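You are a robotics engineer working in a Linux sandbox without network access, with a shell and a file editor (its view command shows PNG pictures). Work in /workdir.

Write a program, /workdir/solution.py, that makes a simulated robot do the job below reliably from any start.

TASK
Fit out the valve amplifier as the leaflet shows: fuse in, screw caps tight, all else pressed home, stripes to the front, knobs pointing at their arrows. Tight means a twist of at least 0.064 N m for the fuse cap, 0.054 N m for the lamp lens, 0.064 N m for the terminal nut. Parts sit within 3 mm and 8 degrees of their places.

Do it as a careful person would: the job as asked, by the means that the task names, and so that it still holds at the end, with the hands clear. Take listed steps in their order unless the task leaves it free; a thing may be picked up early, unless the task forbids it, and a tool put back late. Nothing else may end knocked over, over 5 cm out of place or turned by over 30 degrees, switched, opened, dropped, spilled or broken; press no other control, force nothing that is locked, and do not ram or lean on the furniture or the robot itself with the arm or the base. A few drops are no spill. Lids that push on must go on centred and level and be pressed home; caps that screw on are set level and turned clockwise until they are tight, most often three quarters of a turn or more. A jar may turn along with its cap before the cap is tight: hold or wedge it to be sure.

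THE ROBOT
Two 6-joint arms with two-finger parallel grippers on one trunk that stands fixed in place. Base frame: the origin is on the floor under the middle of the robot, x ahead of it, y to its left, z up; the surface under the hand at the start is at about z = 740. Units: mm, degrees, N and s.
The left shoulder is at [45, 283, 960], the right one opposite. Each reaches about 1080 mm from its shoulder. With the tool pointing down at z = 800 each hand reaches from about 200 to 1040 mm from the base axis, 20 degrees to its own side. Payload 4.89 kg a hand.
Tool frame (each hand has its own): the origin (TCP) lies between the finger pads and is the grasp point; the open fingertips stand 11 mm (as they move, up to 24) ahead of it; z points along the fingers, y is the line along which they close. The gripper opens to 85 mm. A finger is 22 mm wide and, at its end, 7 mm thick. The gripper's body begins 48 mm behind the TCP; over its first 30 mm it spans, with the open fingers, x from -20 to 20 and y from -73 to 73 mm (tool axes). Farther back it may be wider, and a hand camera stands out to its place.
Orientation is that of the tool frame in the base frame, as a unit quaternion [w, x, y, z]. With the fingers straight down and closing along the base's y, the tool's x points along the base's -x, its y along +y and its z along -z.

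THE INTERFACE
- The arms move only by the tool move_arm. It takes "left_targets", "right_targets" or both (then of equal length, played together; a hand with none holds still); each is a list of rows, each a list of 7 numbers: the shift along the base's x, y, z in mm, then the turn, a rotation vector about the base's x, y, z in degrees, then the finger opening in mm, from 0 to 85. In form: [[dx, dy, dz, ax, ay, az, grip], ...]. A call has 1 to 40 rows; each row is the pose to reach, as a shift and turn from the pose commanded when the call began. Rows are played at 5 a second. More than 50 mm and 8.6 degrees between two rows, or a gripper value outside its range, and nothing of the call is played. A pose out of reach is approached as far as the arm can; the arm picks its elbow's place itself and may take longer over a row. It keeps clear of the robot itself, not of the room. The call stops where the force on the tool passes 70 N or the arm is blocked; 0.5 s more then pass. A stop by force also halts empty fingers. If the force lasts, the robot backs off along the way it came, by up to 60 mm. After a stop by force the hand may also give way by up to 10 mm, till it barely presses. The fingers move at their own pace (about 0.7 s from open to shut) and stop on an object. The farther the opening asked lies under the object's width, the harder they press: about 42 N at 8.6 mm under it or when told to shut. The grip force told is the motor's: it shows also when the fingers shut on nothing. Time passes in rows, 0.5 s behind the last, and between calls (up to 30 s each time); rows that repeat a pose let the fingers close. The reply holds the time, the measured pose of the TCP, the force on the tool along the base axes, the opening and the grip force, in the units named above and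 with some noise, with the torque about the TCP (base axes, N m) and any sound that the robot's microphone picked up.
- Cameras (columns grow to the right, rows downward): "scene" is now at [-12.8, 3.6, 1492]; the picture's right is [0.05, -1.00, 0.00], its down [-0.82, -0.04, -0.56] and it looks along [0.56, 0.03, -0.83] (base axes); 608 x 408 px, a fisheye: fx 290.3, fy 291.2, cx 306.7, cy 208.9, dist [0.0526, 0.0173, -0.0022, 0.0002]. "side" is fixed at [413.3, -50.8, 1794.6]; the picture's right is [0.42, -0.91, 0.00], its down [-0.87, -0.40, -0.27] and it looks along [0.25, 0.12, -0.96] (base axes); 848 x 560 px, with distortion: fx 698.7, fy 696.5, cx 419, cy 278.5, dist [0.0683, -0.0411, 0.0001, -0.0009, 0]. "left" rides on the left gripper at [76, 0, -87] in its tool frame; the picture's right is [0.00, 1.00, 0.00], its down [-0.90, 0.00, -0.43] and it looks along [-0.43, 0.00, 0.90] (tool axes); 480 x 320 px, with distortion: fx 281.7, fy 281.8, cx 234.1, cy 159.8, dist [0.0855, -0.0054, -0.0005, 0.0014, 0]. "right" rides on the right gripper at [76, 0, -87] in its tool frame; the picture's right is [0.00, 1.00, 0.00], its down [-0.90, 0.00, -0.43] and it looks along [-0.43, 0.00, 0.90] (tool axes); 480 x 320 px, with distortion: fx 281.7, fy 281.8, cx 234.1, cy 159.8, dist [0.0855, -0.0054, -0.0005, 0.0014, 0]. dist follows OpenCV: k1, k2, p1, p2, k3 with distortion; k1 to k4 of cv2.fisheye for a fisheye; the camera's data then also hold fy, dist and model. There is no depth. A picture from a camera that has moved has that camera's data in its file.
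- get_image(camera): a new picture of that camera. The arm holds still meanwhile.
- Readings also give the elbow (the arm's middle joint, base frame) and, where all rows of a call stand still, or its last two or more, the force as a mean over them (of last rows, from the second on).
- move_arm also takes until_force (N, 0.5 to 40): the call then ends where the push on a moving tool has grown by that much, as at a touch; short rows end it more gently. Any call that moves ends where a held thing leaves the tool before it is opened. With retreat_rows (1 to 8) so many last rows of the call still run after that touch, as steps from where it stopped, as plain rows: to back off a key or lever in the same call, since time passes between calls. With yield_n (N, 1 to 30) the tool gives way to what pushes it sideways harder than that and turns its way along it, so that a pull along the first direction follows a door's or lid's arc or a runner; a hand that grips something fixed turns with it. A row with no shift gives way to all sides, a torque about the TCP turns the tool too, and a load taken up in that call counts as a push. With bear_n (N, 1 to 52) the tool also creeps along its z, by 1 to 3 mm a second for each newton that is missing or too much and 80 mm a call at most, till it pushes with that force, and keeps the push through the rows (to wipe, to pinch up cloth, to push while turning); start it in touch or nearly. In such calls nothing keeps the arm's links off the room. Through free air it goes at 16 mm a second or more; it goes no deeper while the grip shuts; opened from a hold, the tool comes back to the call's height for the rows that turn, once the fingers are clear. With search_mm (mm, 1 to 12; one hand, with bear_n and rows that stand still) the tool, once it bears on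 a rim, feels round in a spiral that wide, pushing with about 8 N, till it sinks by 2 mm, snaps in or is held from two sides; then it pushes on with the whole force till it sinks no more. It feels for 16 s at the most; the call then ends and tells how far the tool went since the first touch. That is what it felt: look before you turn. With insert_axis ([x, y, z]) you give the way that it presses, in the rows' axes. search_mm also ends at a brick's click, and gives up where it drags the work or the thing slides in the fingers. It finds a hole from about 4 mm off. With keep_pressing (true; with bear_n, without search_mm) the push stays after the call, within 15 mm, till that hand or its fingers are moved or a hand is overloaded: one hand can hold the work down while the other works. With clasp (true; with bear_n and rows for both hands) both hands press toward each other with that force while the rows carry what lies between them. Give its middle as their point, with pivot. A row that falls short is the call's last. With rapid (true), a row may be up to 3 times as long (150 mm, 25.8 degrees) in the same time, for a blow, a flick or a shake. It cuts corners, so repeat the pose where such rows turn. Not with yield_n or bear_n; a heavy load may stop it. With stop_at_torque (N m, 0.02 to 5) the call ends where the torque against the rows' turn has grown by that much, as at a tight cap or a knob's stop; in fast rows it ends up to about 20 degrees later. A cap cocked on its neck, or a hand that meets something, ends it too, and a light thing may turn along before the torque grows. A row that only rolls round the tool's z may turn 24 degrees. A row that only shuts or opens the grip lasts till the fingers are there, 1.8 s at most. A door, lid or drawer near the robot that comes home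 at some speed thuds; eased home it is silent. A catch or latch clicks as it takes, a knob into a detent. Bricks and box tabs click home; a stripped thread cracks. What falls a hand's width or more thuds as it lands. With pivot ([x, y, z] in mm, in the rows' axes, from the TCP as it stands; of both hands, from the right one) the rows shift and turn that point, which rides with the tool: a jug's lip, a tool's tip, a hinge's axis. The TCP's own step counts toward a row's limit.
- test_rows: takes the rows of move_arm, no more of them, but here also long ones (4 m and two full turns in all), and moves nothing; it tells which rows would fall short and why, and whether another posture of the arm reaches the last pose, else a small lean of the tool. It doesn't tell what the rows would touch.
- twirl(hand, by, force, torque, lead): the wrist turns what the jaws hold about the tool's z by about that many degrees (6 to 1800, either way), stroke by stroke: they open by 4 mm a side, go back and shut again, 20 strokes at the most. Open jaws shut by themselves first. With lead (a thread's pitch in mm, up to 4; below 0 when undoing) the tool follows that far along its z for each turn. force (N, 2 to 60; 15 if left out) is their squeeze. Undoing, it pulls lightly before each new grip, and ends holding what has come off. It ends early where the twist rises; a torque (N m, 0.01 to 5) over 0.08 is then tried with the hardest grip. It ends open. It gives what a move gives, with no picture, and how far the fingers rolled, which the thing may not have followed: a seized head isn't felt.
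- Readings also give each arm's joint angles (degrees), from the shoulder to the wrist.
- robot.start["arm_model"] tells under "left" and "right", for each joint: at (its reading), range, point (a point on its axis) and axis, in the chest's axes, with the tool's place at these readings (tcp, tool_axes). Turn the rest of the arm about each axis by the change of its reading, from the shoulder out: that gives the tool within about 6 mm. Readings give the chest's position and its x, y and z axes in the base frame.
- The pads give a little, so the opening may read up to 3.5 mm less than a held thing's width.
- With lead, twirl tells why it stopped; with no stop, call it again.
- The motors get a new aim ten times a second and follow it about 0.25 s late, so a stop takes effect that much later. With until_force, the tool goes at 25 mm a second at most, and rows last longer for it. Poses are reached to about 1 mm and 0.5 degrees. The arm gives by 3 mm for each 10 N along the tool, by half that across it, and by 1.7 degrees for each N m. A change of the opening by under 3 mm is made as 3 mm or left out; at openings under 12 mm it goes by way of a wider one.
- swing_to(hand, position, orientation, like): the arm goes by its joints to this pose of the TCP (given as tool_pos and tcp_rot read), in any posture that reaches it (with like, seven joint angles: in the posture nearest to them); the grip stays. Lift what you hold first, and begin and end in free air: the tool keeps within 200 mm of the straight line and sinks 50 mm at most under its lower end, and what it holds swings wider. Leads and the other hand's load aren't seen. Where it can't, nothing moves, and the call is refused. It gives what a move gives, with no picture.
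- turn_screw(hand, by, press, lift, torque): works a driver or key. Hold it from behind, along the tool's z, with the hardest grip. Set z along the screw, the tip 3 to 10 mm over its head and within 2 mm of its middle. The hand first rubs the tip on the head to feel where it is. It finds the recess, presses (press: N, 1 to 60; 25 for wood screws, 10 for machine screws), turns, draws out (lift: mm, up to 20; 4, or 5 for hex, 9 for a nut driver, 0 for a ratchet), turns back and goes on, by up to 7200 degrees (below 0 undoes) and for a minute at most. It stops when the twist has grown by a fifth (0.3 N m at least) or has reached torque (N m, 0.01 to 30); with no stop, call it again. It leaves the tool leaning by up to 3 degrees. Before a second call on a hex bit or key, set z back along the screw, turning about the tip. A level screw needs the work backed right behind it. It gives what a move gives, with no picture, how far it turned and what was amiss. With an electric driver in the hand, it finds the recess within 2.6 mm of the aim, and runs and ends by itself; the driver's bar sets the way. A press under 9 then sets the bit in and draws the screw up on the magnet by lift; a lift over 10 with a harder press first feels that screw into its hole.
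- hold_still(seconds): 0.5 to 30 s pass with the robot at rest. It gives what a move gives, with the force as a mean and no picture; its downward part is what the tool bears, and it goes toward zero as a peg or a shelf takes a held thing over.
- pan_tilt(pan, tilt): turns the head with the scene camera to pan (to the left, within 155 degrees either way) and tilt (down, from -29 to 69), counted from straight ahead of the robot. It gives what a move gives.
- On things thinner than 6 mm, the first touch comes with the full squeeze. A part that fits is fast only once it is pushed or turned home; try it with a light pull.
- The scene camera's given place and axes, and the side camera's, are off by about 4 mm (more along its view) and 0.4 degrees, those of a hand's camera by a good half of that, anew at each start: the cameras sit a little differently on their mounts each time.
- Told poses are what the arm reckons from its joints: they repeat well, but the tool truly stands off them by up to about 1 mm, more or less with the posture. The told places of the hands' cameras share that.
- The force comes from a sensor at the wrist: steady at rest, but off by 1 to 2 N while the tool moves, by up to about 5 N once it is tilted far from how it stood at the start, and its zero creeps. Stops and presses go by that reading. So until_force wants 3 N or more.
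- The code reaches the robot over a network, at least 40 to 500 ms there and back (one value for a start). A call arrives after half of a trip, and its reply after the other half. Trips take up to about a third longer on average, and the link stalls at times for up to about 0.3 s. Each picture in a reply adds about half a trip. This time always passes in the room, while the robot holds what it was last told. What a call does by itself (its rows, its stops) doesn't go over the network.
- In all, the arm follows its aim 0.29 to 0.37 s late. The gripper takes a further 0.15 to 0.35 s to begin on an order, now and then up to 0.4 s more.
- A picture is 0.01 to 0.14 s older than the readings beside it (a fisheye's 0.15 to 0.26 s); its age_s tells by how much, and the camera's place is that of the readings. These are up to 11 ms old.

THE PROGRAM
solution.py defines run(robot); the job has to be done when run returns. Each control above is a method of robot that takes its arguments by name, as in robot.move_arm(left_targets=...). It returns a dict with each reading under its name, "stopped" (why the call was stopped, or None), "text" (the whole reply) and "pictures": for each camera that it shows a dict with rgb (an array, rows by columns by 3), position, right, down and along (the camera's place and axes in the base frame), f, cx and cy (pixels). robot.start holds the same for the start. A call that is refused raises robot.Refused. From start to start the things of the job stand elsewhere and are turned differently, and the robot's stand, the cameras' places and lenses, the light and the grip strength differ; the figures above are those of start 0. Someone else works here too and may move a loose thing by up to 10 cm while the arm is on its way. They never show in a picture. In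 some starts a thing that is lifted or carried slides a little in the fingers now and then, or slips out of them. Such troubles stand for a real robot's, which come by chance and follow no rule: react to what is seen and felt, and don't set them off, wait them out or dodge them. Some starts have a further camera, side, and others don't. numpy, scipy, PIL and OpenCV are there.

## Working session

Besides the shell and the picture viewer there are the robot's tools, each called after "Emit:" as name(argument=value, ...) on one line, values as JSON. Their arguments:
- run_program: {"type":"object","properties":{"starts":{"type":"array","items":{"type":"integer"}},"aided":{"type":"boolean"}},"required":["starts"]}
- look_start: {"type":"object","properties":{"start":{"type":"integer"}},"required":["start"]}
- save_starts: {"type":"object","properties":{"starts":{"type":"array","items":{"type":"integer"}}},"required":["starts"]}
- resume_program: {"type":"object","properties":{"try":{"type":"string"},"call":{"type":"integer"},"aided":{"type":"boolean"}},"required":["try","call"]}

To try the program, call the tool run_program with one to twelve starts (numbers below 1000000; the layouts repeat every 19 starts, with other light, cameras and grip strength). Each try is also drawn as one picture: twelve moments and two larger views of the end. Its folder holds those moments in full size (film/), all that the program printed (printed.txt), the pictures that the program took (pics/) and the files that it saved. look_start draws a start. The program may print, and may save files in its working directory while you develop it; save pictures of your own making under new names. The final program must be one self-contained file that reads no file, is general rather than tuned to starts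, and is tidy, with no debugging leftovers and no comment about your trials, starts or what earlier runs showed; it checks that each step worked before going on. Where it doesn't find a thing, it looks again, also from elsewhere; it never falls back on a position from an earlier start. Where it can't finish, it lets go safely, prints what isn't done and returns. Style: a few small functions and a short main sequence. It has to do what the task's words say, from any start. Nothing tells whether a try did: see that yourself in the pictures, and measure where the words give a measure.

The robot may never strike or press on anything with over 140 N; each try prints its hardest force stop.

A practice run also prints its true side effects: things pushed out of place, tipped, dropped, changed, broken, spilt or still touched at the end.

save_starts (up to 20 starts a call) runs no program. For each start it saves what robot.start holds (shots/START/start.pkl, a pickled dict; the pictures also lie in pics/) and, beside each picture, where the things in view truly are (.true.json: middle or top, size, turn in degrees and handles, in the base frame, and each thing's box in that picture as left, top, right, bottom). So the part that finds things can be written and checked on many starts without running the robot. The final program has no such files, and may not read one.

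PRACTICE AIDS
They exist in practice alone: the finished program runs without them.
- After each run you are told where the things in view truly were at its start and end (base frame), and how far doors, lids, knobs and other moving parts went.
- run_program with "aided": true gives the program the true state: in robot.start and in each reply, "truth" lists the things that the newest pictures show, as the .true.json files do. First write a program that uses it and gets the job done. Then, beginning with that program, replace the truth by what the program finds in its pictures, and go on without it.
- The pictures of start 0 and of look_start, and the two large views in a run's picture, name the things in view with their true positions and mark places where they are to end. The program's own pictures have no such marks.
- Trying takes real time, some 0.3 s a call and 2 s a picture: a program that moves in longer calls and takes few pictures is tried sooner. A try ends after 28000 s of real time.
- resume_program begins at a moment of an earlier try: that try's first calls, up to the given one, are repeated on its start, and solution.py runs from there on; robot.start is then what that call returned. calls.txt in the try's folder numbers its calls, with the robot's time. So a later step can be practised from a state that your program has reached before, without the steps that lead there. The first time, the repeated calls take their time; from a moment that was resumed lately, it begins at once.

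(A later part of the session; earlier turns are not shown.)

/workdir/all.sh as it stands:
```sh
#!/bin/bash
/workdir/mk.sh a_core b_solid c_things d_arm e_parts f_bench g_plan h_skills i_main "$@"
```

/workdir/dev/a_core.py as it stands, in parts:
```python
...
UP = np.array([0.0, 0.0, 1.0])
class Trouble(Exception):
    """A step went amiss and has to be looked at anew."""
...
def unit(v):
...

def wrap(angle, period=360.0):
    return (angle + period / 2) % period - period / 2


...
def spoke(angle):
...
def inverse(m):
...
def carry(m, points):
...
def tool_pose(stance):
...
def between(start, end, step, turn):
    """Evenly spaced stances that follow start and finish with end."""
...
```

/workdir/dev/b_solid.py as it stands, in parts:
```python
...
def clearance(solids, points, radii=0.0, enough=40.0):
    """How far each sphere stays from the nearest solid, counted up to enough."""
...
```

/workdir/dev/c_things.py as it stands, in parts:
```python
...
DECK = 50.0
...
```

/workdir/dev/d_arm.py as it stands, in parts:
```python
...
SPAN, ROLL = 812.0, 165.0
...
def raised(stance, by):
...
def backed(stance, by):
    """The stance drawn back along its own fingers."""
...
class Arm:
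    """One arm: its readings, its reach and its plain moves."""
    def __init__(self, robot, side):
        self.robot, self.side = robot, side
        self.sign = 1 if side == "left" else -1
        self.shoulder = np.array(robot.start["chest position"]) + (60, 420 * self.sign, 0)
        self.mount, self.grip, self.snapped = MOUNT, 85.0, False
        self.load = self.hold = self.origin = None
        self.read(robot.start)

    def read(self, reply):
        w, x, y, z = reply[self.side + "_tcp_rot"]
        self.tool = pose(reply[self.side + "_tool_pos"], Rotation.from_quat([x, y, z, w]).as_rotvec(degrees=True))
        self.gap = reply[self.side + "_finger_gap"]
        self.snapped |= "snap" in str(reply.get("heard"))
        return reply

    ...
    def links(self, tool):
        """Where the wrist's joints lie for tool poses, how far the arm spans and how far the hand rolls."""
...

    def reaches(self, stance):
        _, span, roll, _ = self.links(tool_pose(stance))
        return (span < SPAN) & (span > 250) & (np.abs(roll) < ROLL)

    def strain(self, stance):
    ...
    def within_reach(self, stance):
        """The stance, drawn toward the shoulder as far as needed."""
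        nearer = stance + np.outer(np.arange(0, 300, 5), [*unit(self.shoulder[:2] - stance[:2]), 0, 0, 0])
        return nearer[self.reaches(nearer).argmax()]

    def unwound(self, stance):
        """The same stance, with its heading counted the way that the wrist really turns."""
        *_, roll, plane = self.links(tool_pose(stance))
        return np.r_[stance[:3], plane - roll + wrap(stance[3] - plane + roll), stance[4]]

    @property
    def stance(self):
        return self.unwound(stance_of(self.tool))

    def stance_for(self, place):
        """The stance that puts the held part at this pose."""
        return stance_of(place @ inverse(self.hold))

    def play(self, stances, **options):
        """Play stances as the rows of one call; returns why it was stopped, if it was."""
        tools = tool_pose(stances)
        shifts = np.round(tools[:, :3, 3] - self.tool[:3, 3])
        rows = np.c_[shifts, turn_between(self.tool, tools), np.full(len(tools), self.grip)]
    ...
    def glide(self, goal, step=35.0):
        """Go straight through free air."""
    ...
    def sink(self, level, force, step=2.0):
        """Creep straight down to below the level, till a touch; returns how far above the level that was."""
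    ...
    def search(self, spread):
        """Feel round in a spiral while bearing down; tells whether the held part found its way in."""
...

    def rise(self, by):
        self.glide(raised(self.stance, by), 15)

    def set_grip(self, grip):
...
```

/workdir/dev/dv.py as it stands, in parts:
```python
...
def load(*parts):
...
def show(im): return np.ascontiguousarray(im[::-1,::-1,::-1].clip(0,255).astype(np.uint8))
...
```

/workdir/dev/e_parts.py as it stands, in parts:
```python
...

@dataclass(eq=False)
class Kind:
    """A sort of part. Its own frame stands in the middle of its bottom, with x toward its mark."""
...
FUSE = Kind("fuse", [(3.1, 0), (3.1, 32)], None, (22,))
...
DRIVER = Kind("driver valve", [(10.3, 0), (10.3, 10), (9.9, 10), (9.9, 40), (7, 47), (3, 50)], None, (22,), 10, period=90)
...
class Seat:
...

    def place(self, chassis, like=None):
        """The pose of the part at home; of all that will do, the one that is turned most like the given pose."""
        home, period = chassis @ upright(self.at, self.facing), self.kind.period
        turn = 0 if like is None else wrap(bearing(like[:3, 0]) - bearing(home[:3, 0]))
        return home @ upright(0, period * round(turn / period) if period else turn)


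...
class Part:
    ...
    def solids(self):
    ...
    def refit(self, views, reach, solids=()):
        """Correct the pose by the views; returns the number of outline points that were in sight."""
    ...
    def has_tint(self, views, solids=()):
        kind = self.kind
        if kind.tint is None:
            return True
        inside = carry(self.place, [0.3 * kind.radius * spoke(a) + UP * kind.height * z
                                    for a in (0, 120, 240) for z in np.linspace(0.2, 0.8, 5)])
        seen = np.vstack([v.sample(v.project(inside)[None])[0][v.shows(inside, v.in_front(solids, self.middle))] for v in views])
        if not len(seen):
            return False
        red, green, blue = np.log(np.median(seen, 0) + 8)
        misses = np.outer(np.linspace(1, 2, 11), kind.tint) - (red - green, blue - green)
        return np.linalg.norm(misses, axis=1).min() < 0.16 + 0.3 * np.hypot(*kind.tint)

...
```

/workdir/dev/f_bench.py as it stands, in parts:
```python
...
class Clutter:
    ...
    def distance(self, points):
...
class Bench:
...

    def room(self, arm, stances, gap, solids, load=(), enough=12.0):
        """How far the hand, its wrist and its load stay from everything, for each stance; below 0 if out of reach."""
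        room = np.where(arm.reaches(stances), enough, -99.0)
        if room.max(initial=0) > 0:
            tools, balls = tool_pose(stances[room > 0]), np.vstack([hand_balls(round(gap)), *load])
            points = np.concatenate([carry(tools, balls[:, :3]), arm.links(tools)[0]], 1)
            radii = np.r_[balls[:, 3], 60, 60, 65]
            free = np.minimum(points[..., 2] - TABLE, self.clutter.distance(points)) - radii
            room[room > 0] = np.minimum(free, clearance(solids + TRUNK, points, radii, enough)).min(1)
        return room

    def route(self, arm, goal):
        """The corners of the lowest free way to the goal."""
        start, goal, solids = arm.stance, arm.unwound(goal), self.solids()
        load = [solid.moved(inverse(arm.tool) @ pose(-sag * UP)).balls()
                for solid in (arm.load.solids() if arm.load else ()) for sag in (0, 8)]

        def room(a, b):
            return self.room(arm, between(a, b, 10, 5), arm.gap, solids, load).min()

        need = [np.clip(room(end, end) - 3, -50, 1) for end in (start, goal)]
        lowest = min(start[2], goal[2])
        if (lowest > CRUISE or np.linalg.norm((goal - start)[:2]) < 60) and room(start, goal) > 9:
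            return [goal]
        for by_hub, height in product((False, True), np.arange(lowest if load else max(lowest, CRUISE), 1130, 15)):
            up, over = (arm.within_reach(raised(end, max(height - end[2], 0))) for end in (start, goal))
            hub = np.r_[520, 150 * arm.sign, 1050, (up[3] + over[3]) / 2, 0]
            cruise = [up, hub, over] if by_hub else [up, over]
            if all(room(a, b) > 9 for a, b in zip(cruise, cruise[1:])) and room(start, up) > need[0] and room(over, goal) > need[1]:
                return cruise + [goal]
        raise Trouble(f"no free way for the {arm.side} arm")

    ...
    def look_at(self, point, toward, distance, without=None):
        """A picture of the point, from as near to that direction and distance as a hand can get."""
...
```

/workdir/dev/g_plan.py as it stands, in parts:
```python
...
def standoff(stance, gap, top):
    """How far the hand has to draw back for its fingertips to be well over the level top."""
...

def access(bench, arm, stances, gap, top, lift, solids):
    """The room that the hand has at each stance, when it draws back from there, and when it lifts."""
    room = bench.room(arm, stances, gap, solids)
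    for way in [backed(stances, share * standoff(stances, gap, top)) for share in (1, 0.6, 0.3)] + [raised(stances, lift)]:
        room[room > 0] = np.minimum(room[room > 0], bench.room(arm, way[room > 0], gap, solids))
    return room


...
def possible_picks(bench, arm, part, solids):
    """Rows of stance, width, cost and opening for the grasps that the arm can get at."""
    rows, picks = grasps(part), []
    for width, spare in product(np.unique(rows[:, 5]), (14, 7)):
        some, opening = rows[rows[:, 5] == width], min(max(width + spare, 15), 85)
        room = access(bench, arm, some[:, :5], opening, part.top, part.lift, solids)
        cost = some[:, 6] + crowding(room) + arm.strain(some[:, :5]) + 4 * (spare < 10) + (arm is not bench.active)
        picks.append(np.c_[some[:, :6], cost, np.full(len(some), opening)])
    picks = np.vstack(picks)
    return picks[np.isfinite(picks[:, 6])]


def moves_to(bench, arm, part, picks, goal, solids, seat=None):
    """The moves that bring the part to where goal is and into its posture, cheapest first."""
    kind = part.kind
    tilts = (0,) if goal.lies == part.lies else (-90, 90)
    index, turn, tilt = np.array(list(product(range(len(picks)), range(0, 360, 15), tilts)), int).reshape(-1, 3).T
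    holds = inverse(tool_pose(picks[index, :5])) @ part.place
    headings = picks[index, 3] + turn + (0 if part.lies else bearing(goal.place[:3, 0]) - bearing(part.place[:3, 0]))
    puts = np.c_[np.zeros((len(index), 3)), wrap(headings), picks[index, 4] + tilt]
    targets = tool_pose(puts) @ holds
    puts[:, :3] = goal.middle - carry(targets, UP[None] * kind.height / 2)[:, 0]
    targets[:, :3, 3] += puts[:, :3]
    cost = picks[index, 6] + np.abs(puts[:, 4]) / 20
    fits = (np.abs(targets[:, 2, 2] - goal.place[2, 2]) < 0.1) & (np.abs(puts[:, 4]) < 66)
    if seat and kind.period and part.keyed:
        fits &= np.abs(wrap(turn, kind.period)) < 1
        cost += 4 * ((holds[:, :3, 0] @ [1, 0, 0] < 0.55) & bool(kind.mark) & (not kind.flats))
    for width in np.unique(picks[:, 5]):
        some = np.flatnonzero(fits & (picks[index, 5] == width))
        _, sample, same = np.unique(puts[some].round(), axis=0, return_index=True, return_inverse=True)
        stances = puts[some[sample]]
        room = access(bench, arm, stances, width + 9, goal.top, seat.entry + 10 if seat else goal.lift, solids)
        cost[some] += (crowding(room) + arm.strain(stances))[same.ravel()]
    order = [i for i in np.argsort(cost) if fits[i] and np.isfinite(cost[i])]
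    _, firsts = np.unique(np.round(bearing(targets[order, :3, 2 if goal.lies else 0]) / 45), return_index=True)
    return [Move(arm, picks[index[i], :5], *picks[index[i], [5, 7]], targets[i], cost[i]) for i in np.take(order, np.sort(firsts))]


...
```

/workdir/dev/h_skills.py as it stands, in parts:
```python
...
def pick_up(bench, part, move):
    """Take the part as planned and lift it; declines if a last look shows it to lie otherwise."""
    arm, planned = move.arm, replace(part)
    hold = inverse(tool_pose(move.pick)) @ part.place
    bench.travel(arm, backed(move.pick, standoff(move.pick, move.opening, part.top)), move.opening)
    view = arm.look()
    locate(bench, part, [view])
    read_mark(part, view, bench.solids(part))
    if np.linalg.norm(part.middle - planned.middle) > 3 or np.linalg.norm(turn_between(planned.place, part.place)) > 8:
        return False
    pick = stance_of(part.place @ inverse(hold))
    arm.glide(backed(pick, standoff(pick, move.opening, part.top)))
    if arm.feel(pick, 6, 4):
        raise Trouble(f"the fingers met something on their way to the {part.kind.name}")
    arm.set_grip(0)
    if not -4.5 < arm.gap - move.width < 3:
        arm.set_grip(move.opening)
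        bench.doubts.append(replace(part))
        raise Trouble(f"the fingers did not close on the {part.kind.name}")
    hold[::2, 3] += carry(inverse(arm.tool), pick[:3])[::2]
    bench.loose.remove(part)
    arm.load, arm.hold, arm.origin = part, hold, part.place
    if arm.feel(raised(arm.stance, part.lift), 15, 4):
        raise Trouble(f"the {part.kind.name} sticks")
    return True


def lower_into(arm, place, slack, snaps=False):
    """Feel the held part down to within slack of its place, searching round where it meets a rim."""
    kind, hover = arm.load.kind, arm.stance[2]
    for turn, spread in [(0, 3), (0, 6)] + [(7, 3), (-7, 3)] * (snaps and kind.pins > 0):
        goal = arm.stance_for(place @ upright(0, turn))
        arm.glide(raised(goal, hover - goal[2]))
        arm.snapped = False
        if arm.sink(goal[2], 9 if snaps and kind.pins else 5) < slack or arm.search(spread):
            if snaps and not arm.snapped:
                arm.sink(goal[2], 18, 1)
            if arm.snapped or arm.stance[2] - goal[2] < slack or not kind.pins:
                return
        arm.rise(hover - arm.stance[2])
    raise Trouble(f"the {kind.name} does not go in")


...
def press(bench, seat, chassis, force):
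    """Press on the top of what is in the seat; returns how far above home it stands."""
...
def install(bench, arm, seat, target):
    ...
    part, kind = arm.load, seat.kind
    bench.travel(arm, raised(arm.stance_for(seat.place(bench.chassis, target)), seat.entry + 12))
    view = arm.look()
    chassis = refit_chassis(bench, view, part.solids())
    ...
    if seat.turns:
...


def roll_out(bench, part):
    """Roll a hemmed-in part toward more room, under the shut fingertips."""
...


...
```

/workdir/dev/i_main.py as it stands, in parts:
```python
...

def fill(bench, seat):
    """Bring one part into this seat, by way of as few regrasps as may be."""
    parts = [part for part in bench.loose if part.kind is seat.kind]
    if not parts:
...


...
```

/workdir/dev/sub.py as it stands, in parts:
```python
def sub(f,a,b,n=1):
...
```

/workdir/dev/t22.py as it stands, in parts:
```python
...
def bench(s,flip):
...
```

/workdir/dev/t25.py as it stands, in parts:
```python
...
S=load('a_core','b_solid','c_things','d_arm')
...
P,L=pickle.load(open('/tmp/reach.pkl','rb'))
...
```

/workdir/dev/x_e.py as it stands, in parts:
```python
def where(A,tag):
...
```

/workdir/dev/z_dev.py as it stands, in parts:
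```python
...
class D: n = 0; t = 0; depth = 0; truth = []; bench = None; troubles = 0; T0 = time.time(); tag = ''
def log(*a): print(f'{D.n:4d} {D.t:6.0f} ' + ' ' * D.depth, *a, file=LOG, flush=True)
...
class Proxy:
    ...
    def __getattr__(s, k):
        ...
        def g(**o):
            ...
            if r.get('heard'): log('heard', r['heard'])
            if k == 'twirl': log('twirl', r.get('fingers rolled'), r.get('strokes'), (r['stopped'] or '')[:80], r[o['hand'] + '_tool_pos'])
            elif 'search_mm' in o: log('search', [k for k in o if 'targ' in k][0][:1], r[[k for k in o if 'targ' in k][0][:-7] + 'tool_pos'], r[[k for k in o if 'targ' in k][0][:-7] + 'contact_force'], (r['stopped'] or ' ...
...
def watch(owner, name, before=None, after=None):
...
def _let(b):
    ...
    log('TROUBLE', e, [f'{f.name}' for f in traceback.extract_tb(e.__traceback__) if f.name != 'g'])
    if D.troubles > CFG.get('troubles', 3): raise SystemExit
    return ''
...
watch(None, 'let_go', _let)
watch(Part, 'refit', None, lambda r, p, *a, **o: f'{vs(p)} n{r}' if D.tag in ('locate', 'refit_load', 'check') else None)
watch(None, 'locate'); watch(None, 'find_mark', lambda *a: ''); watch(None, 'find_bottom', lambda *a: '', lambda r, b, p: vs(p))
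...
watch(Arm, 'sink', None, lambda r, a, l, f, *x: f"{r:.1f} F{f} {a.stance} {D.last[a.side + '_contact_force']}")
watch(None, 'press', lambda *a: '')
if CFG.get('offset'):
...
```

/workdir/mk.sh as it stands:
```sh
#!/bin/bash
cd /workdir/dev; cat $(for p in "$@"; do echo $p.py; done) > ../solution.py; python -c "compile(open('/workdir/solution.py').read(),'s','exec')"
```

```bash
cd /workdir/dev; cat sub.py; cat > /tmp/e1.py <<'EOF'
from sub import sub
# reach model
sub('d_arm.py', '''        self.load = self.hold = self.origin = None
''', '''        self.load = self.hold = self.origin = None
        self.tried = np.zeros((0, 5))       # the stances with which it has reached for parts
''')
sub('d_arm.py', '''        self.gap = reply[self.side + "_finger_gap"]
''', '''        self.gap, self.force = reply[self.side + "_finger_gap"], np.array(reply[self.side + "_contact_force"])
''')
sub('d_arm.py', '''    def reaches(self, stance):
        _, span, roll, _ = self.links(tool_pose(stance))
        return (span < SPAN) & (span > 250) & (np.abs(roll) < ROLL)
''', '''    def leeway(self, stance):
        """About how far the arm is from its joints' ends, from the other shoulder and from folding onto itself."""
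        tool = tool_pose(stance)
        _, span, roll, plane = self.links(tool)
        fold = (tool[..., :3, 2] * spoke(plane + 90 * self.sign)).sum(-1)
        return np.min([SPAN - span, span - 220, 2 * (ROLL - np.abs(roll)), 5 * (57 + plane * self.sign), 200 * (0.76 - fold)], 0)
''')
sub('d_arm.py', 'return nearer[self.reaches(nearer).argmax()]', 'return nearer[(self.leeway(nearer) > 0).argmax()]')
sub('d_arm.py', '''    def rise(self, by):
        self.glide(raised(self.stance, by), 15)
''', '''    def is_caught(self):
        """Whether a nudge to either side shows the held part to stand in something."""
        aside, pushes = np.round(2.3 * self.tool[:3, 1]), []
        for shift in (aside + UP, -2 * aside, aside - UP):
            self.play([self.stance + np.r_[shift, 0, 0]] * 3)
            pushes.append(self.force @ unit(aside))
        return pushes[1] - pushes[0] > 3

    def rise(self, by):
        self.play(between(self.stance, raised(self.stance, by), 15, 8))
''')
sub('f_bench.py', '''    def room(self, arm, stances, gap, solids, load=(), enough=12.0):''', '''    def room(self, arm, stances, gap, solids, load=(), enough=12.0, leeway=0.0):''')
sub('f_bench.py', 'np.where(arm.reaches(stances), enough, -99.0)', 'np.where(arm.leeway(stances) > leeway, enough, -99.0)')
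sub('f_bench.py', 'for sag in (0, 8)]\n', 'for sag in (0, 12)]\n        leeway = min(0, arm.leeway(start), arm.leeway(goal)) - 4\n')
sub('f_bench.py', 'arm.gap, solids, load).min()', 'arm.gap, solids, load, leeway=leeway).min()')
# planning
sub('g_plan.py', '''def access(bench, arm, stances, gap, top, lift, solids):
    """The room that the hand has at each stance, when it draws back from there, and when it lifts."""
    room = bench.room(arm, stances, gap, solids)
    for way in [backed(stances, share * standoff(stances, gap, top)) for share in (1, 0.6, 0.3)] + [raised(stances, lift)]:
''', '''def access(bench, arm, stances, gap, top, lift, solids, turns=()):
    """The room that the hand has at each stance, when it draws back from there, when it lifts and when it turns."""
    room = bench.room(arm, stances, gap, solids)
    ways = [backed(stances, share * standoff(stances, gap, top)) for share in (1, 0.6, 0.3)] + [raised(stances, lift)]
    for way in ways + [stances + [0, 0, 0, turn, 0] for turn in turns]:
''')
sub('g_plan.py', '''        picks.append(np.c_[some[:, :6], cost, np.full(len(some), opening)])''', '''        cost += 6 * (np.abs(wrap(some[:, None, :5] - arm.tried, [1e4, 1e4, 1e4, 360, 360])) < [25, 25, 25, 20, 12]).all(2).sum(1)
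        picks.append(np.c_[some[:, :6], cost, np.full(len(some), opening)])''')
sub('g_plan.py', '''        room = access(bench, arm, stances, width + 9, goal.top, seat.entry + 10 if seat else goal.lift, solids)''',
 '''        lift, turns = (seat.hover, STROKE * (seat.turns > 0)) if seat else (goal.lift, ())
        room = access(bench, arm, stances, width + 9, goal.top, lift, solids, turns)''')
sub('g_plan.py', '''@dataclass
class Move:''', '''STROKE = (-55, -28, 28, 55)     # the turns through which the hand sweeps when it screws something on


@dataclass
class Move:''')
sub('a_core.py', '''def wrap(angle, period=360.0):
    return (angle + period / 2) % period - period / 2''', '''def wrap(angle, period=360.0):
    return (angle + period / 2) % period - period / 2''')
sub('g_plan.py', 'wrap(some[:, None, :5] - arm.tried, [1e4, 1e4, 1e4, 360, 360])', 'wrap(some[:, None, :5] - arm.tried)')
sub('e_parts.py', '''    def place(self, chassis, like=None):''', '''    @property
    def hover(self):
        return self.entry + 16

    def place(self, chassis, like=None):''')
# skills
sub('h_skills.py', '''    hold = inverse(tool_pose(move.pick)) @ part.place
''', '''    hold = inverse(tool_pose(move.pick)) @ part.place
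    arm.tried = np.vstack([arm.tried, move.pick])
''')
sub('h_skills.py', '''> 8:
        return False
''', '''> 8:
        arm.tried = arm.tried[:-1]
        return False
''')
sub('h_skills.py', '''        arm.snapped = False
        if arm.sink(goal[2], 9 if snaps and kind.pins else 5) < slack or arm.search(spread):
            if snaps and not arm.snapped:
                arm.sink(goal[2], 18, 1)
            if arm.snapped or arm.stance[2] - goal[2] < slack or not kind.pins:
                return
        arm.rise(hover - arm.stance[2])
''', '''        arm.snapped = False
        arm.sink(goal[2], 9 if snaps and kind.pins else 5)
        if has_entered() or arm.search(spread) and has_entered():
            if snaps and not arm.snapped:
                arm.sink(goal[2], 18, 1)
            return
        arm.rise(hover - arm.stance[2])
''')
sub('h_skills.py', '''    kind, hover = arm.load.kind, arm.stance[2]
''', '''    def has_entered():
        return arm.snapped or arm.stance[2] - goal[2] < slack or arm.is_caught()

    kind, hover = arm.load.kind, arm.stance[2]
''')
sub('h_skills.py', 'seat.entry + 12))', 'seat.hover))')
sub('h_skills.py', '''def roll_out(bench, part):''', '''def inspect(bench):
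    """Look over the fitted parts, and feel for those that do not show. What is not there counts as undone."""
    middle = carry(bench.chassis, UP * DECK)
    views = [bench.look_at(middle, UP + bench.chassis[:3, :3] @ side, 230) for side in ((-0.3, -0.5, 0), (0.3, -0.5, 0), (0, 0.3, 0))]
    for seat in [seat for seat in bench.fitted if seat.kind not in (FUSE, DRIVER)]:
        part = Part(seat.kind, seat.place(bench.chassis))
        part.refit(views, 0, [solid for solid in bench.solids() if solid.distance(part.middle) > 0])
        if part.quality < 0.3 and abs(press(bench, seat, bench.chassis, 4)) > 3:
            bench.fitted.remove(seat)
            raise Trouble(f"the {seat.kind.name} is no longer in its seat")


def roll_out(bench, part):''')
sub('i_main.py', '''                    fill(bench, seat)
''', '''                    fill(bench, seat)
            inspect(bench)
''')
sub('z_dev.py', "('locate', 'refit_load', 'check')", "('locate', 'inspect')")
sub('z_dev.py', "watch(None, 'press', lambda *a: '')", """watch(None, 'press', lambda *a: ''); watch(None, 'inspect', lambda *a: '')
_play = Arm.play; D.forces = []
def play(a, *x, **o):
    r = _play(a, *x, **o); D.forces = D.forces[-2:] + [a.force]; return r
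Arm.play = play
watch(Arm, 'is_caught', None, lambda r, a: f'{r} {(D.forces[1] - D.forces[0]) @ a.tool[:3, 1]:.1f} {D.forces[0]} {D.forces[1]}')""")
sub('z_dev.py', "r[o['hand'] + '_tool_pos'])", "r[o['hand'] + '_tool_pos'], r[o['hand'] + '_joint angles'][-1])")
sub('z_dev.py', "    if D.troubles >", "    log('last reply:', D.last['text'][:300].replace('\\n', ' '))\n    if D.troubles >")
EOF
python /tmp/e1.py; grep -n "reaches" [a-i]_*.py; cat > t26.py <<'EOF'
from t25 import *
ok=np.linalg.norm(np.c_[P[:,3],P[:,4]*.6],axis=1)<165
lw=A.leeway(P); rad=np.array([60,60,65]); tr=S.clearance(S.TRUNK,J,rad).min(1)
for i in np.flatnonzero(ok&(L!='ok')&(lw>-6)&(tr>1)): print(L[i],P[i].round(),lw[i],tr[i])
print((ok&(L=='ok')&(lw<0)).sum())
EOF
python t26.py
```

```text
def sub(f,a,b,n=1):
    f='/workdir/dev/'+f; s=open(f).read(); assert s.count(a)>=1,(f,a); open(f,'w').write(s.replace(a,b) if n==0 else s.replace(a,b,n))
d_arm.py:63:    def reaches(self, stance):
d_arm.py:75:        return nearer[self.reaches(nearer).argmax()]
f_bench.py:56:        room = np.where(arm.reaches(stances), enough, -99.0)Traceback (most recent call last):
  File "/tmp/e1.py", line 1, in <module>
    from sub import sub
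ModuleNotFoundError: No module named 'sub'
Traceback (most recent call last):
  File "/workdir/dev/t26.py", line 3, in <module>
    lw=A.leeway(P); rad=np.array([60,60,65]); tr=S.clearance(S.TRUNK,J,rad).min(1)
       ^^^^^^^^
AttributeError: 'Arm' object has no attribute 'leeway'
```

```bash
cd /workdir/dev; cp -r /workdir/dev /tmp/dev_bak0; PYTHONPATH=. python /tmp/e1.py; grep -n "reaches" [a-i]_*.py; python t26.py; python t22.py 19 21 22 23 24 25 26 27 28 29 32 33 34 35 37
```

```text
body [344. -45. 790. 117. -60.] 3.727162669916254 12.56095964359065
body [ 346. -236.  822.  -55.   64.] 5.524926446029781 6.989074202118388
244
19 23s fus:l0(0,c18) len:r0(0,c14) cap:l1(45,c13) cap:l2(0,c10)l1(-45,c12) can:l1(25,c11) can:FAIL
21 23s fus:l0(0,c18) len:r0(0,c14) cap:l1(-25,c14) cap:l2(15,c13)l1(-55,c11) can:r1(-35,c11) can:FAIL
22 45s fus:l0(0,c18) cap:l2(35,c16)l1(-45,c13) len:l0(0,c14) kno:FAIL cap:l1(25,c20) cap:FAIL can:l1(25,c11) can:r1(-35,c12)
23 29s fus:l0(0,c18) len:l0(0,c14) cap:l1(45,c12) cap:l1(-25,c13) can:l1(25,c11) can:l1(25,c11)
24 22s fus:l0(0,c18) len:l0(0,c14) cap:l1(35,c12) cap:l1(25,c13) can:r1(25,c12) can:r1(25,c11)
25 25s fus:l0(20,c18) cap:r1(-55,c13)r0(2,c16) len:r0(0,c14) cap:r1(-45,c12) cap:l2(30,c19,ax)l1(45,c12) can:r1(25,c11) can:r1(25,c11) val:r0(20,c12)
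26 22s fus:l0(0,c18) len:l0(0,c14) cap:l1(-55,c12) cap:l1(-55,c12) can:l1(25,c11) can:r1(-35,c12)
27 22s fus:r0(0,c18) len:r0(0,c14) cap:FAIL cap:r2(0,c13,ax)r1(-35,c12) can:r1(25,c12) can:r1(-35,c11)
28 26s fus:l0(0,c18) len:l0(0,c14) cap:l1(-45,c21) cap:l2(0,c10,ax)r1(-55,c12) can:r1(-25,c33) can:r1(-35,c11)
29 37s fus:l0(0,c18) cap:r1(-55,c13) len:r0(0,c19) cap:r1(-35,c12) cap:r2(0,c8)r1(-45,c12) can:r1(-35,c11) can:r1(-35,c20)
32 22s fus:l0(0,c18) len:r0(0,c14) cap:l1(45,c13) cap:l1(45,c12) can:l1(25,c11) can:l1(-35,c11)
33 24s fus:r0(-20,c18) len:r0(0,c14) nut:l0(4,c22) kno:l0(-8,c15) cap:l1(45,c12) cap:l1(-35,c21) can:r1(-55,c12) can:r1(-35,c11)
34 31s fus:l0(0,c18) cap:r1(-55,c13) len:r0(0,c14) cap:r2(0,c10,ax)l1(-25,c14) cap:FAIL can:r1(25,c12) can:r2(0,c10,ax)r1(-35,c11)
35 21s fus:r0(20,c18) len:r0(0,c15) nut:l0(-4,c18) kno:r0(20,c16) cap:l1(45,c12) cap:l2(0,c9)l1(-45,c12) can:l1(25,c11) can:FAIL
37 18s fus:l0(0,c18) len:r0(0,c14) nut:r0(4,c23) cap:l1(-25,c13) can:r1(25,c12) can:l1(-35,c12)
```

```bash
cd /workdir/dev; echo '{"troubles":2}' > cfg.json; /workdir/all.sh z_dev
```

```text
(no output)
```

Emit:
run_program(starts=[38,39,40,41,46,52,53,56], aided=true)

```text
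start 38: the program ran to its end; ended at 1887 s after 772 calls; force stops 0; side effects: va can0 is still touched; picture: runs/025_start38/film.png
truly, at the start (base frame, mm): amplifier chassis middle [644.0, 51.0, 793.0], turned -106.0 degrees; cartridge fuse middle [595.0, 334.0, 760.0], turned 90.0 degrees; output valve middle [805.0, 266.0, 807.0], turned 90.0 degrees; output valve middle [805.0, 334.0, 807.0], turned 90.0 degrees; rectifier valve middle [735.0, 266.0, 796.0], turned 90.0 degrees; driver valve middle [595.0, 266.0, 780.0], turned 90.0 degrees; driver valve middle [665.0, 266.0, 780.0], turned 90.0 degrees; filter capacitor middle [807.0, 73.0, 754.0], turned 50.0 degrees; filter capacitor middle [506.0, 273.0, 754.0], turned 125.0 degrees; screening can middle [923.0, -148.0, 755.0], turned 147.0 degrees; screening can middle [606.0, -193.0, 755.0], turned -46.0 degrees; pointer knob middle [803.0, -140.0, 748.0], turned 160.0 degrees; pointer knob middle [691.0, -284.0, 748.0], turned -111.0 degrees; pointer knob middle [804.0, -208.0, 748.0], turned -62.0 degrees; fuse cap middle [751.0, -163.0, 753.0], turned -111.0 degrees; lamp lens middle [831.0, -46.0, 749.0], turned 180.0 degrees
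truly, at the end (base frame, mm): amplifier chassis middle [644.0, 51.0, 793.0], turned -106.0 degrees; cartridge fuse middle [620.0, 192.0, 808.0], turned -17.0 degrees; output valve middle [805.0, 266.0, 807.0], turned 90.0 degrees; output valve middle [805.0, 334.0, 807.0], turned 90.0 degrees; rectifier valve middle [735.0, 266.0, 796.0], turned 90.0 degrees; driver valve middle [649.0, 80.0, 810.0], turned 74.0 degrees; driver valve middle [633.0, 25.0, 811.0], turned -16.0 degrees; filter capacitor middle [687.0, -12.0, 822.0], turned -107.0 degrees; filter capacitor middle [713.0, 81.0, 812.0], turned 74.0 degrees; screening can middle [635.0, 32.0, 882.0], turned -130.0 degrees; screening can middle [649.0, 80.0, 819.0], turned 72.0 degrees; pointer knob middle [584.0, 68.0, 801.0], turned -106.0 degrees; pointer knob middle [596.0, 109.0, 801.0], turned -106.0 degrees; pointer knob middle [573.0, 28.0, 801.0], turned -106.0 degrees; fuse cap middle [620.0, 191.0, 815.0], turned 103.0 degrees; lamp lens middle [609.0, 152.0, 803.0], turned 153.0 degrees
Looking again: the capacitor is not home.
Looking again: the right arm was stopped in row 1 (right hand): the held thing left the tool; the commanded pose is now the measured one.
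Looking again: the screening can does not go in.
dev stop

start 39: the program ran to its end; ended at 2018 s after 820 calls; force stops 0; side effects: none; picture: runs/025_start39/film.png
truly, at the start (base frame, mm): amplifier chassis middle [640.0, 45.0, 793.0], turned -90.0 degrees; cartridge fuse middle [495.0, 334.0, 760.0], turned 90.0 degrees; output valve middle [705.0, 266.0, 807.0], turned 90.0 degrees; output valve middle [705.0, 334.0, 807.0], turned 90.0 degrees; rectifier valve middle [635.0, 266.0, 796.0], turned 90.0 degrees; driver valve middle [495.0, 266.0, 780.0], turned 90.0 degrees; driver valve middle [565.0, 266.0, 780.0], turned 90.0 degrees; filter capacitor middle [819.0, 307.0, 754.0], turned 13.0 degrees; filter capacitor middle [498.0, 192.0, 754.0], turned 126.0 degrees; screening can middle [431.0, -351.0, 755.0], turned 48.0 degrees; screening can middle [480.0, -144.0, 755.0], turned -162.0 degrees; pointer knob middle [720.0, -194.0, 748.0], turned 161.0 degrees; pointer knob middle [538.0, -236.0, 748.0], turned 64.0 degrees; pointer knob middle [473.0, -61.0, 748.0], turned -59.0 degrees; fuse cap middle [687.0, -150.0, 749.0], turned -180.0 degrees; lamp lens middle [457.0, 87.0, 749.0], turned -166.0 degrees
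truly, at the end (base frame, mm): amplifier chassis middle [640.0, 45.0, 793.0], turned -90.0 degrees; cartridge fuse middle [578.0, 173.0, 808.0], turned -46.0 degrees; output valve middle [637.0, 133.0, 837.0], turned 90.0 degrees; output valve middle [637.0, -43.0, 837.0], turned 90.0 degrees; rectifier valve middle [698.0, 45.0, 826.0], turned 90.0 degrees; driver valve middle [637.0, 74.0, 810.0], turned 0.0 degrees; driver valve middle [637.0, 16.0, 810.0], turned 90.0 degrees; filter capacitor middle [698.0, -3.0, 812.0], turned 90.0 degrees; filter capacitor middle [698.0, 93.0, 812.0], turned 90.0 degrees; screening can middle [637.0, 74.0, 819.0], turned 55.0 degrees; screening can middle [637.0, 16.0, 819.0], turned -17.0 degrees; pointer knob middle [578.0, 3.0, 801.0], turned -90.0 degrees; pointer knob middle [578.0, 45.0, 801.0], turned -91.0 degrees; pointer knob middle [578.0, 87.0, 801.0], turned -90.0 degrees; fuse cap middle [578.0, 173.0, 815.0], turned -135.0 degrees; lamp lens middle [578.0, 132.0, 803.0], turned -179.0 degrees
Looking again: the left arm was stopped in row 16 (left hand): the arm was blocked; the commanded pose is now the measured one.
The amplifier is fitted out.

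start 40: the program ran to its end; ended at 1583 s after 709 calls; force stops 0; side effects: none; picture: runs/025_start40/film.png
truly, at the start (base frame, mm): amplifier chassis middle [690.0, -105.0, 793.0], turned -90.0 degrees; cartridge fuse middle [545.0, 184.0, 760.0], turned 90.0 degrees; output valve middle [755.0, 116.0, 807.0], turned 90.0 degrees; output valve middle [755.0, 184.0, 807.0], turned 90.0 degrees; rectifier valve middle [685.0, 116.0, 796.0], turned 90.0 degrees; driver valve middle [545.0, 116.0, 780.0], turned 90.0 degrees; driver valve middle [615.0, 116.0, 780.0], turned 90.0 degrees; filter capacitor middle [924.0, 172.0, 754.0], turned 172.0 degrees; filter capacitor middle [517.0, 37.0, 754.0], turned -111.0 degrees; screening can middle [810.0, -188.0, 755.0], turned -127.0 degrees; screening can middle [529.0, -293.0, 755.0], turned -131.0 degrees; pointer knob middle [672.0, -302.0, 748.0], turned 53.0 degrees; pointer knob middle [685.0, -353.0, 748.0], turned -122.0 degrees; pointer knob middle [609.0, -314.0, 748.0], turned -92.0 degrees; fuse cap middle [640.0, -421.0, 753.0], turned -61.0 degrees; lamp lens middle [527.0, -61.0, 749.0], turned -36.0 degrees
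truly, at the end (base frame, mm): amplifier chassis middle [690.0, -105.0, 793.0], turned -90.0 degrees; cartridge fuse middle [628.0, 23.0, 808.0], turned 60.0 degrees; output valve middle [755.0, 116.0, 807.0], turned 90.0 degrees; output valve middle [755.0, 184.0, 807.0], turned 90.0 degrees; rectifier valve middle [685.0, 116.0, 796.0], turned 90.0 degrees; driver valve middle [687.0, -76.0, 810.0], turned -180.0 degrees; driver valve middle [687.0, -134.0, 810.0], turned 90.0 degrees; filter capacitor middle [748.0, -153.0, 812.0], turned 90.0 degrees; filter capacitor middle [748.0, -57.0, 812.0], turned 90.0 degrees; screening can middle [810.0, -188.0, 755.0], turned -127.0 degrees; screening can middle [687.0, -76.0, 819.0], turned -164.0 degrees; pointer knob middle [628.0, -105.0, 801.0], turned -91.0 degrees; pointer knob middle [628.0, -147.0, 801.0], turned -89.0 degrees; pointer knob middle [628.0, -63.0, 801.0], turned -89.0 degrees; fuse cap middle [628.0, 23.0, 815.0], turned -42.0 degrees; lamp lens middle [628.0, -18.0, 803.0], turned 39.0 degrees
Looking again: no fingertip gets there.
Looking again: no fingertip gets there.
Looking again: no fingertip gets there.
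dev stop

start 41: the program ran to its end; ended at 2111 s after 942 calls; force stops 0; side effects: none; picture: runs/025_start41/film.png
truly, at the start (base frame, mm): amplifier chassis middle [640.0, 95.0, 793.0], turned -90.0 degrees; cartridge fuse middle [462.0, 373.0, 760.0], turned 91.0 degrees; output valve middle [673.0, 308.0, 807.0], turned 91.0 degrees; output valve middle [672.0, 376.0, 807.0], turned 91.0 degrees; rectifier valve middle [603.0, 307.0, 796.0], turned 91.0 degrees; driver valve middle [463.0, 305.0, 780.0], turned 91.0 degrees; driver valve middle [533.0, 306.0, 780.0], turned 91.0 degrees; filter capacitor middle [494.0, 216.0, 754.0], turned -177.0 degrees; filter capacitor middle [827.0, 356.0, 754.0], turned -41.0 degrees; screening can middle [415.0, -157.0, 755.0], turned -67.0 degrees; screening can middle [518.0, -256.0, 755.0], turned 153.0 degrees; pointer knob middle [664.0, -114.0, 748.0], turned -102.0 degrees; pointer knob middle [766.0, -187.0, 748.0], turned -118.0 degrees; pointer knob middle [681.0, -159.0, 748.0], turned -71.0 degrees; fuse cap middle [608.0, -113.0, 749.0], turned -124.0 degrees; lamp lens middle [494.0, -67.0, 749.0], turned -86.0 degrees
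truly, at the end (base frame, mm): amplifier chassis middle [640.0, 95.0, 793.0], turned -90.0 degrees; cartridge fuse middle [578.0, 223.0, 808.0], turned 45.0 degrees; output valve middle [637.0, 7.0, 837.0], turned 90.0 degrees; output valve middle [637.0, 183.0, 837.0], turned 90.0 degrees; rectifier valve middle [698.0, 95.0, 826.0], turned 90.0 degrees; driver valve middle [637.0, 124.0, 810.0], turned 90.0 degrees; driver valve middle [637.0, 66.0, 810.0], turned 90.0 degrees; filter capacitor middle [698.0, 143.0, 812.0], turned 90.0 degrees; filter capacitor middle [698.0, 47.0, 812.0], turned 90.0 degrees; screening can middle [637.0, 124.0, 819.0], turned 73.0 degrees; screening can middle [637.0, 66.0, 819.0], turned -74.0 degrees; pointer knob middle [578.0, 137.0, 801.0], turned -89.0 degrees; pointer knob middle [578.0, 53.0, 801.0], turned -90.0 degrees; pointer knob middle [578.0, 95.0, 801.0], turned -90.0 degrees; fuse cap middle [578.0, 223.0, 815.0], turned 18.0 degrees; lamp lens middle [578.0, 182.0, 803.0], turned -84.0 degrees
Looking again: the capacitor is not home.
Looking again: the left arm was stopped in row 19 (left hand): the arm was blocked; the commanded pose is now the measured one.
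The amplifier is fitted out.

start 46: the program ran to its end; ended at 1969 s after 749 calls; force stops 0; side effects: none; picture: runs/025_start46/film.png
truly, at the start (base frame, mm): amplifier chassis middle [645.0, 0.0, 793.0], turned -159.0 degrees; cartridge fuse middle [545.0, 284.0, 760.0], turned 90.0 degrees; output valve middle [755.0, 216.0, 807.0], turned 90.0 degrees; output valve middle [755.0, 284.0, 807.0], turned 90.0 degrees; rectifier valve middle [685.0, 216.0, 796.0], turned 90.0 degrees; driver valve middle [545.0, 216.0, 780.0], turned 90.0 degrees; driver valve middle [615.0, 216.0, 780.0], turned 90.0 degrees; filter capacitor middle [549.0, 165.0, 754.0], turned -100.0 degrees; filter capacitor middle [624.0, 170.0, 753.0], turned -90.0 degrees; screening can middle [530.0, -252.0, 755.0], turned 18.0 degrees; screening can middle [788.0, -246.0, 755.0], turned -117.0 degrees; pointer knob middle [780.0, -172.0, 748.0], turned 147.0 degrees; pointer knob middle [733.0, -170.0, 748.0], turned -93.0 degrees; pointer knob middle [714.0, -255.0, 748.0], turned -97.0 degrees; fuse cap middle [591.0, -212.0, 753.0], turned -103.0 degrees; lamp lens middle [551.0, -193.0, 749.0], turned -21.0 degrees
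truly, at the end (base frame, mm): amplifier chassis middle [645.0, 0.0, 793.0], turned -159.0 degrees; cartridge fuse middle [743.0, 103.0, 808.0], turned -99.0 degrees; output valve middle [727.0, 34.0, 837.0], turned 21.0 degrees; output valve middle [562.0, -29.0, 837.0], turned 21.0 degrees; rectifier valve middle [666.0, -54.0, 826.0], turned 21.0 degrees; driver valve middle [671.0, 13.0, 810.0], turned -159.0 degrees; driver valve middle [617.0, -7.0, 810.0], turned 21.0 degrees; filter capacitor middle [711.0, -37.0, 812.0], turned 21.0 degrees; filter capacitor middle [621.0, -71.0, 812.0], turned 21.0 degrees; screening can middle [671.0, 13.0, 819.0], turned 66.0 degrees; screening can middle [617.0, -7.0, 819.0], turned -81.0 degrees; pointer knob middle [584.0, 43.0, 801.0], turned -159.0 degrees; pointer knob middle [623.0, 58.0, 801.0], turned -158.0 degrees; pointer knob middle [662.0, 73.0, 801.0], turned -165.0 degrees; fuse cap middle [743.0, 104.0, 815.0], turned -124.0 degrees; lamp lens middle [704.0, 89.0, 803.0], turned -135.0 degrees
The amplifier is fitted out.

start 52: the program ran to its end; ended at 1675 s after 692 calls; force stops 0; side effects: none; picture: runs/025_start52/film.png
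truly, at the start (base frame, mm): amplifier chassis middle [711.0, 57.0, 793.0], turned 99.0 degrees; cartridge fuse middle [545.0, 334.0, 760.0], turned 90.0 degrees; output valve middle [755.0, 266.0, 807.0], turned 90.0 degrees; output valve middle [755.0, 334.0, 807.0], turned 90.0 degrees; rectifier valve middle [685.0, 266.0, 796.0], turned 90.0 degrees; driver valve middle [545.0, 266.0, 780.0], turned 90.0 degrees; driver valve middle [615.0, 266.0, 780.0], turned 90.0 degrees; filter capacitor middle [479.0, 98.0, 754.0], turned 22.0 degrees; filter capacitor middle [491.0, 233.0, 754.0], turned 24.0 degrees; screening can middle [618.0, -324.0, 755.0], turned -136.0 degrees; screening can middle [523.0, -133.0, 755.0], turned -123.0 degrees; pointer knob middle [809.0, -150.0, 748.0], turned -101.0 degrees; pointer knob middle [672.0, -196.0, 748.0], turned 175.0 degrees; pointer knob middle [676.0, -138.0, 748.0], turned -85.0 degrees; fuse cap middle [499.0, -227.0, 753.0], turned -63.0 degrees; lamp lens middle [526.0, -19.0, 749.0], turned -78.0 degrees
truly, at the end (base frame, mm): amplifier chassis middle [711.0, 57.0, 793.0], turned 99.0 degrees; cartridge fuse middle [792.0, -59.0, 808.0], turned -171.0 degrees; output valve middle [728.0, -29.0, 837.0], turned -81.0 degrees; output valve middle [700.0, 144.0, 837.0], turned -81.0 degrees; rectifier valve middle [654.0, 47.0, 826.0], turned -81.0 degrees; driver valve middle [719.0, 29.0, 810.0], turned -81.0 degrees; driver valve middle [709.0, 86.0, 810.0], turned 99.0 degrees; filter capacitor middle [661.0, 0.0, 812.0], turned -81.0 degrees; filter capacitor middle [646.0, 95.0, 812.0], turned -81.0 degrees; screening can middle [709.0, 86.0, 819.0], turned -127.0 degrees; screening can middle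 [718.0, 29.0, 819.0], turned 82.0 degrees; pointer knob middle [765.0, 108.0, 801.0], turned 99.0 degrees; pointer knob middle [779.0, 26.0, 801.0], turned 100.0 degrees; pointer knob middle [772.0, 67.0, 801.0], turned 100.0 degrees; fuse cap middle [793.0, -59.0, 815.0], turned -79.0 degrees; lamp lens middle [786.0, -19.0, 803.0], turned 52.0 degrees
The amplifier is fitted out.

start 53: the program ran to its end; ended at 793 s after 417 calls; force stops 0; side effects: va fuse cap is still touched; picture: runs/025_start53/film.png
truly, at the start (base frame, mm): amplifier chassis middle [618.0, -34.0, 793.0], turned -2.0 degrees; cartridge fuse middle [495.0, 234.0, 760.0], turned 90.0 degrees; output valve middle [705.0, 166.0, 807.0], turned 90.0 degrees; output valve middle [705.0, 234.0, 807.0], turned 90.0 degrees; rectifier valve middle [635.0, 166.0, 796.0], turned 90.0 degrees; driver valve middle [495.0, 166.0, 780.0], turned 90.0 degrees; driver valve middle [565.0, 166.0, 780.0], turned 90.0 degrees; filter capacitor middle [687.0, 100.0, 754.0], turned -120.0 degrees; filter capacitor middle [436.0, 177.0, 754.0], turned 175.0 degrees; screening can middle [588.0, -174.0, 755.0], turned -4.0 degrees; screening can middle [540.0, -420.0, 755.0], turned -3.0 degrees; pointer knob middle [723.0, -187.0, 748.0], turned -153.0 degrees; pointer knob middle [747.0, -250.0, 748.0], turned -23.0 degrees; pointer knob middle [577.0, -225.0, 748.0], turned -99.0 degrees; fuse cap middle [510.0, -318.0, 749.0], turned -160.0 degrees; lamp lens middle [621.0, -315.0, 749.0], turned -96.0 degrees
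truly, at the end (base frame, mm): amplifier chassis middle [618.0, -34.0, 793.0], turned -2.0 degrees; cartridge fuse middle [487.0, -91.0, 808.0], turned -107.0 degrees; output valve middle [705.0, 166.0, 807.0], turned 90.0 degrees; output valve middle [705.0, 234.0, 807.0], turned 90.0 degrees; rectifier valve middle [635.0, 166.0, 796.0], turned 90.0 degrees; driver valve middle [495.0, 166.0, 780.0], turned 90.0 degrees; driver valve middle [565.0, 166.0, 780.0], turned 90.0 degrees; filter capacitor middle [687.0, 100.0, 754.0], turned -120.0 degrees; filter capacitor middle [436.0, 177.0, 754.0], turned 175.0 degrees; screening can middle [588.0, -174.0, 755.0], turned -4.0 degrees; screening can middle [540.0, -420.0, 755.0], turned -3.0 degrees; pointer knob middle [723.0, -187.0, 748.0], turned -153.0 degrees; pointer knob middle [747.0, -250.0, 748.0], turned -23.0 degrees; pointer knob middle [577.0, -225.0, 748.0], turned -99.0 degrees; fuse cap middle [489.0, -84.0, 849.0], turned -80.0 degrees; lamp lens middle [621.0, -315.0, 749.0], turned -96.0 degrees
Looking again: the fuse cap does not go in.
Looking again: the fuse cap does not go in.
Looking again: the fuse cap does not go in.
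dev stop

start 56: the program ran to its end; ended at 1946 s after 824 calls; force stops 0; side effects: none; picture: runs/025_start56/film.png
truly, at the start (base frame, mm): amplifier chassis middle [744.0, 53.0, 793.0], turned 8.0 degrees; cartridge fuse middle [645.0, 284.0, 760.0], turned 90.0 degrees; output valve middle [855.0, 216.0, 807.0], turned 90.0 degrees; output valve middle [855.0, 284.0, 807.0], turned 90.0 degrees; rectifier valve middle [785.0, 216.0, 796.0], turned 90.0 degrees; driver valve middle [645.0, 216.0, 780.0], turned 90.0 degrees; driver valve middle [715.0, 216.0, 780.0], turned 90.0 degrees; filter capacitor middle [785.0, 284.0, 781.0], turned 90.0 degrees; filter capacitor middle [561.0, 218.0, 754.0], turned 99.0 degrees; screening can middle [654.0, -173.0, 755.0], turned 68.0 degrees; screening can middle [785.0, -130.0, 755.0], turned -107.0 degrees; pointer knob middle [905.0, -224.0, 748.0], turned -88.0 degrees; pointer knob middle [776.0, -247.0, 748.0], turned -73.0 degrees; pointer knob middle [702.0, -243.0, 748.0], turned -77.0 degrees; fuse cap middle [801.0, -191.0, 753.0], turned -65.0 degrees; lamp lens middle [863.0, -187.0, 749.0], turned -88.0 degrees
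truly, at the end (base frame, mm): amplifier chassis middle [744.0, 53.0, 793.0], turned 8.0 degrees; cartridge fuse middle [626.0, -26.0, 808.0], turned 8.0 degrees; output valve middle [855.0, 216.0, 807.0], turned 90.0 degrees; output valve middle [855.0, 284.0, 807.0], turned 90.0 degrees; rectifier valve middle [737.0, 110.0, 830.0], turned -172.0 degrees; driver valve middle [716.0, 46.0, 810.0], turned -172.0 degrees; driver valve middle [773.0, 54.0, 810.0], turned 8.0 degrees; filter capacitor middle [688.0, 104.0, 812.0], turned -172.0 degrees; filter capacitor middle [784.0, 117.0, 812.0], turned -172.0 degrees; screening can middle [716.0, 46.0, 819.0], turned -33.0 degrees; screening can middle [773.0, 54.0, 819.0], turned -113.0 degrees; pointer knob middle [794.0, -3.0, 801.0], turned 9.0 degrees; pointer knob middle [753.0, -8.0, 801.0], turned 9.0 degrees; pointer knob middle [711.0, -14.0, 801.0], turned 8.0 degrees; fuse cap middle [626.0, -26.0, 815.0], turned 110.0 degrees; lamp lens middle [666.0, -20.0, 803.0], turned -167.0 degrees
Looking again: the capacitor does not go in.
Looking again: the rectifier does not go in.
Looking again: the rectifier is not home.
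dev stop
```

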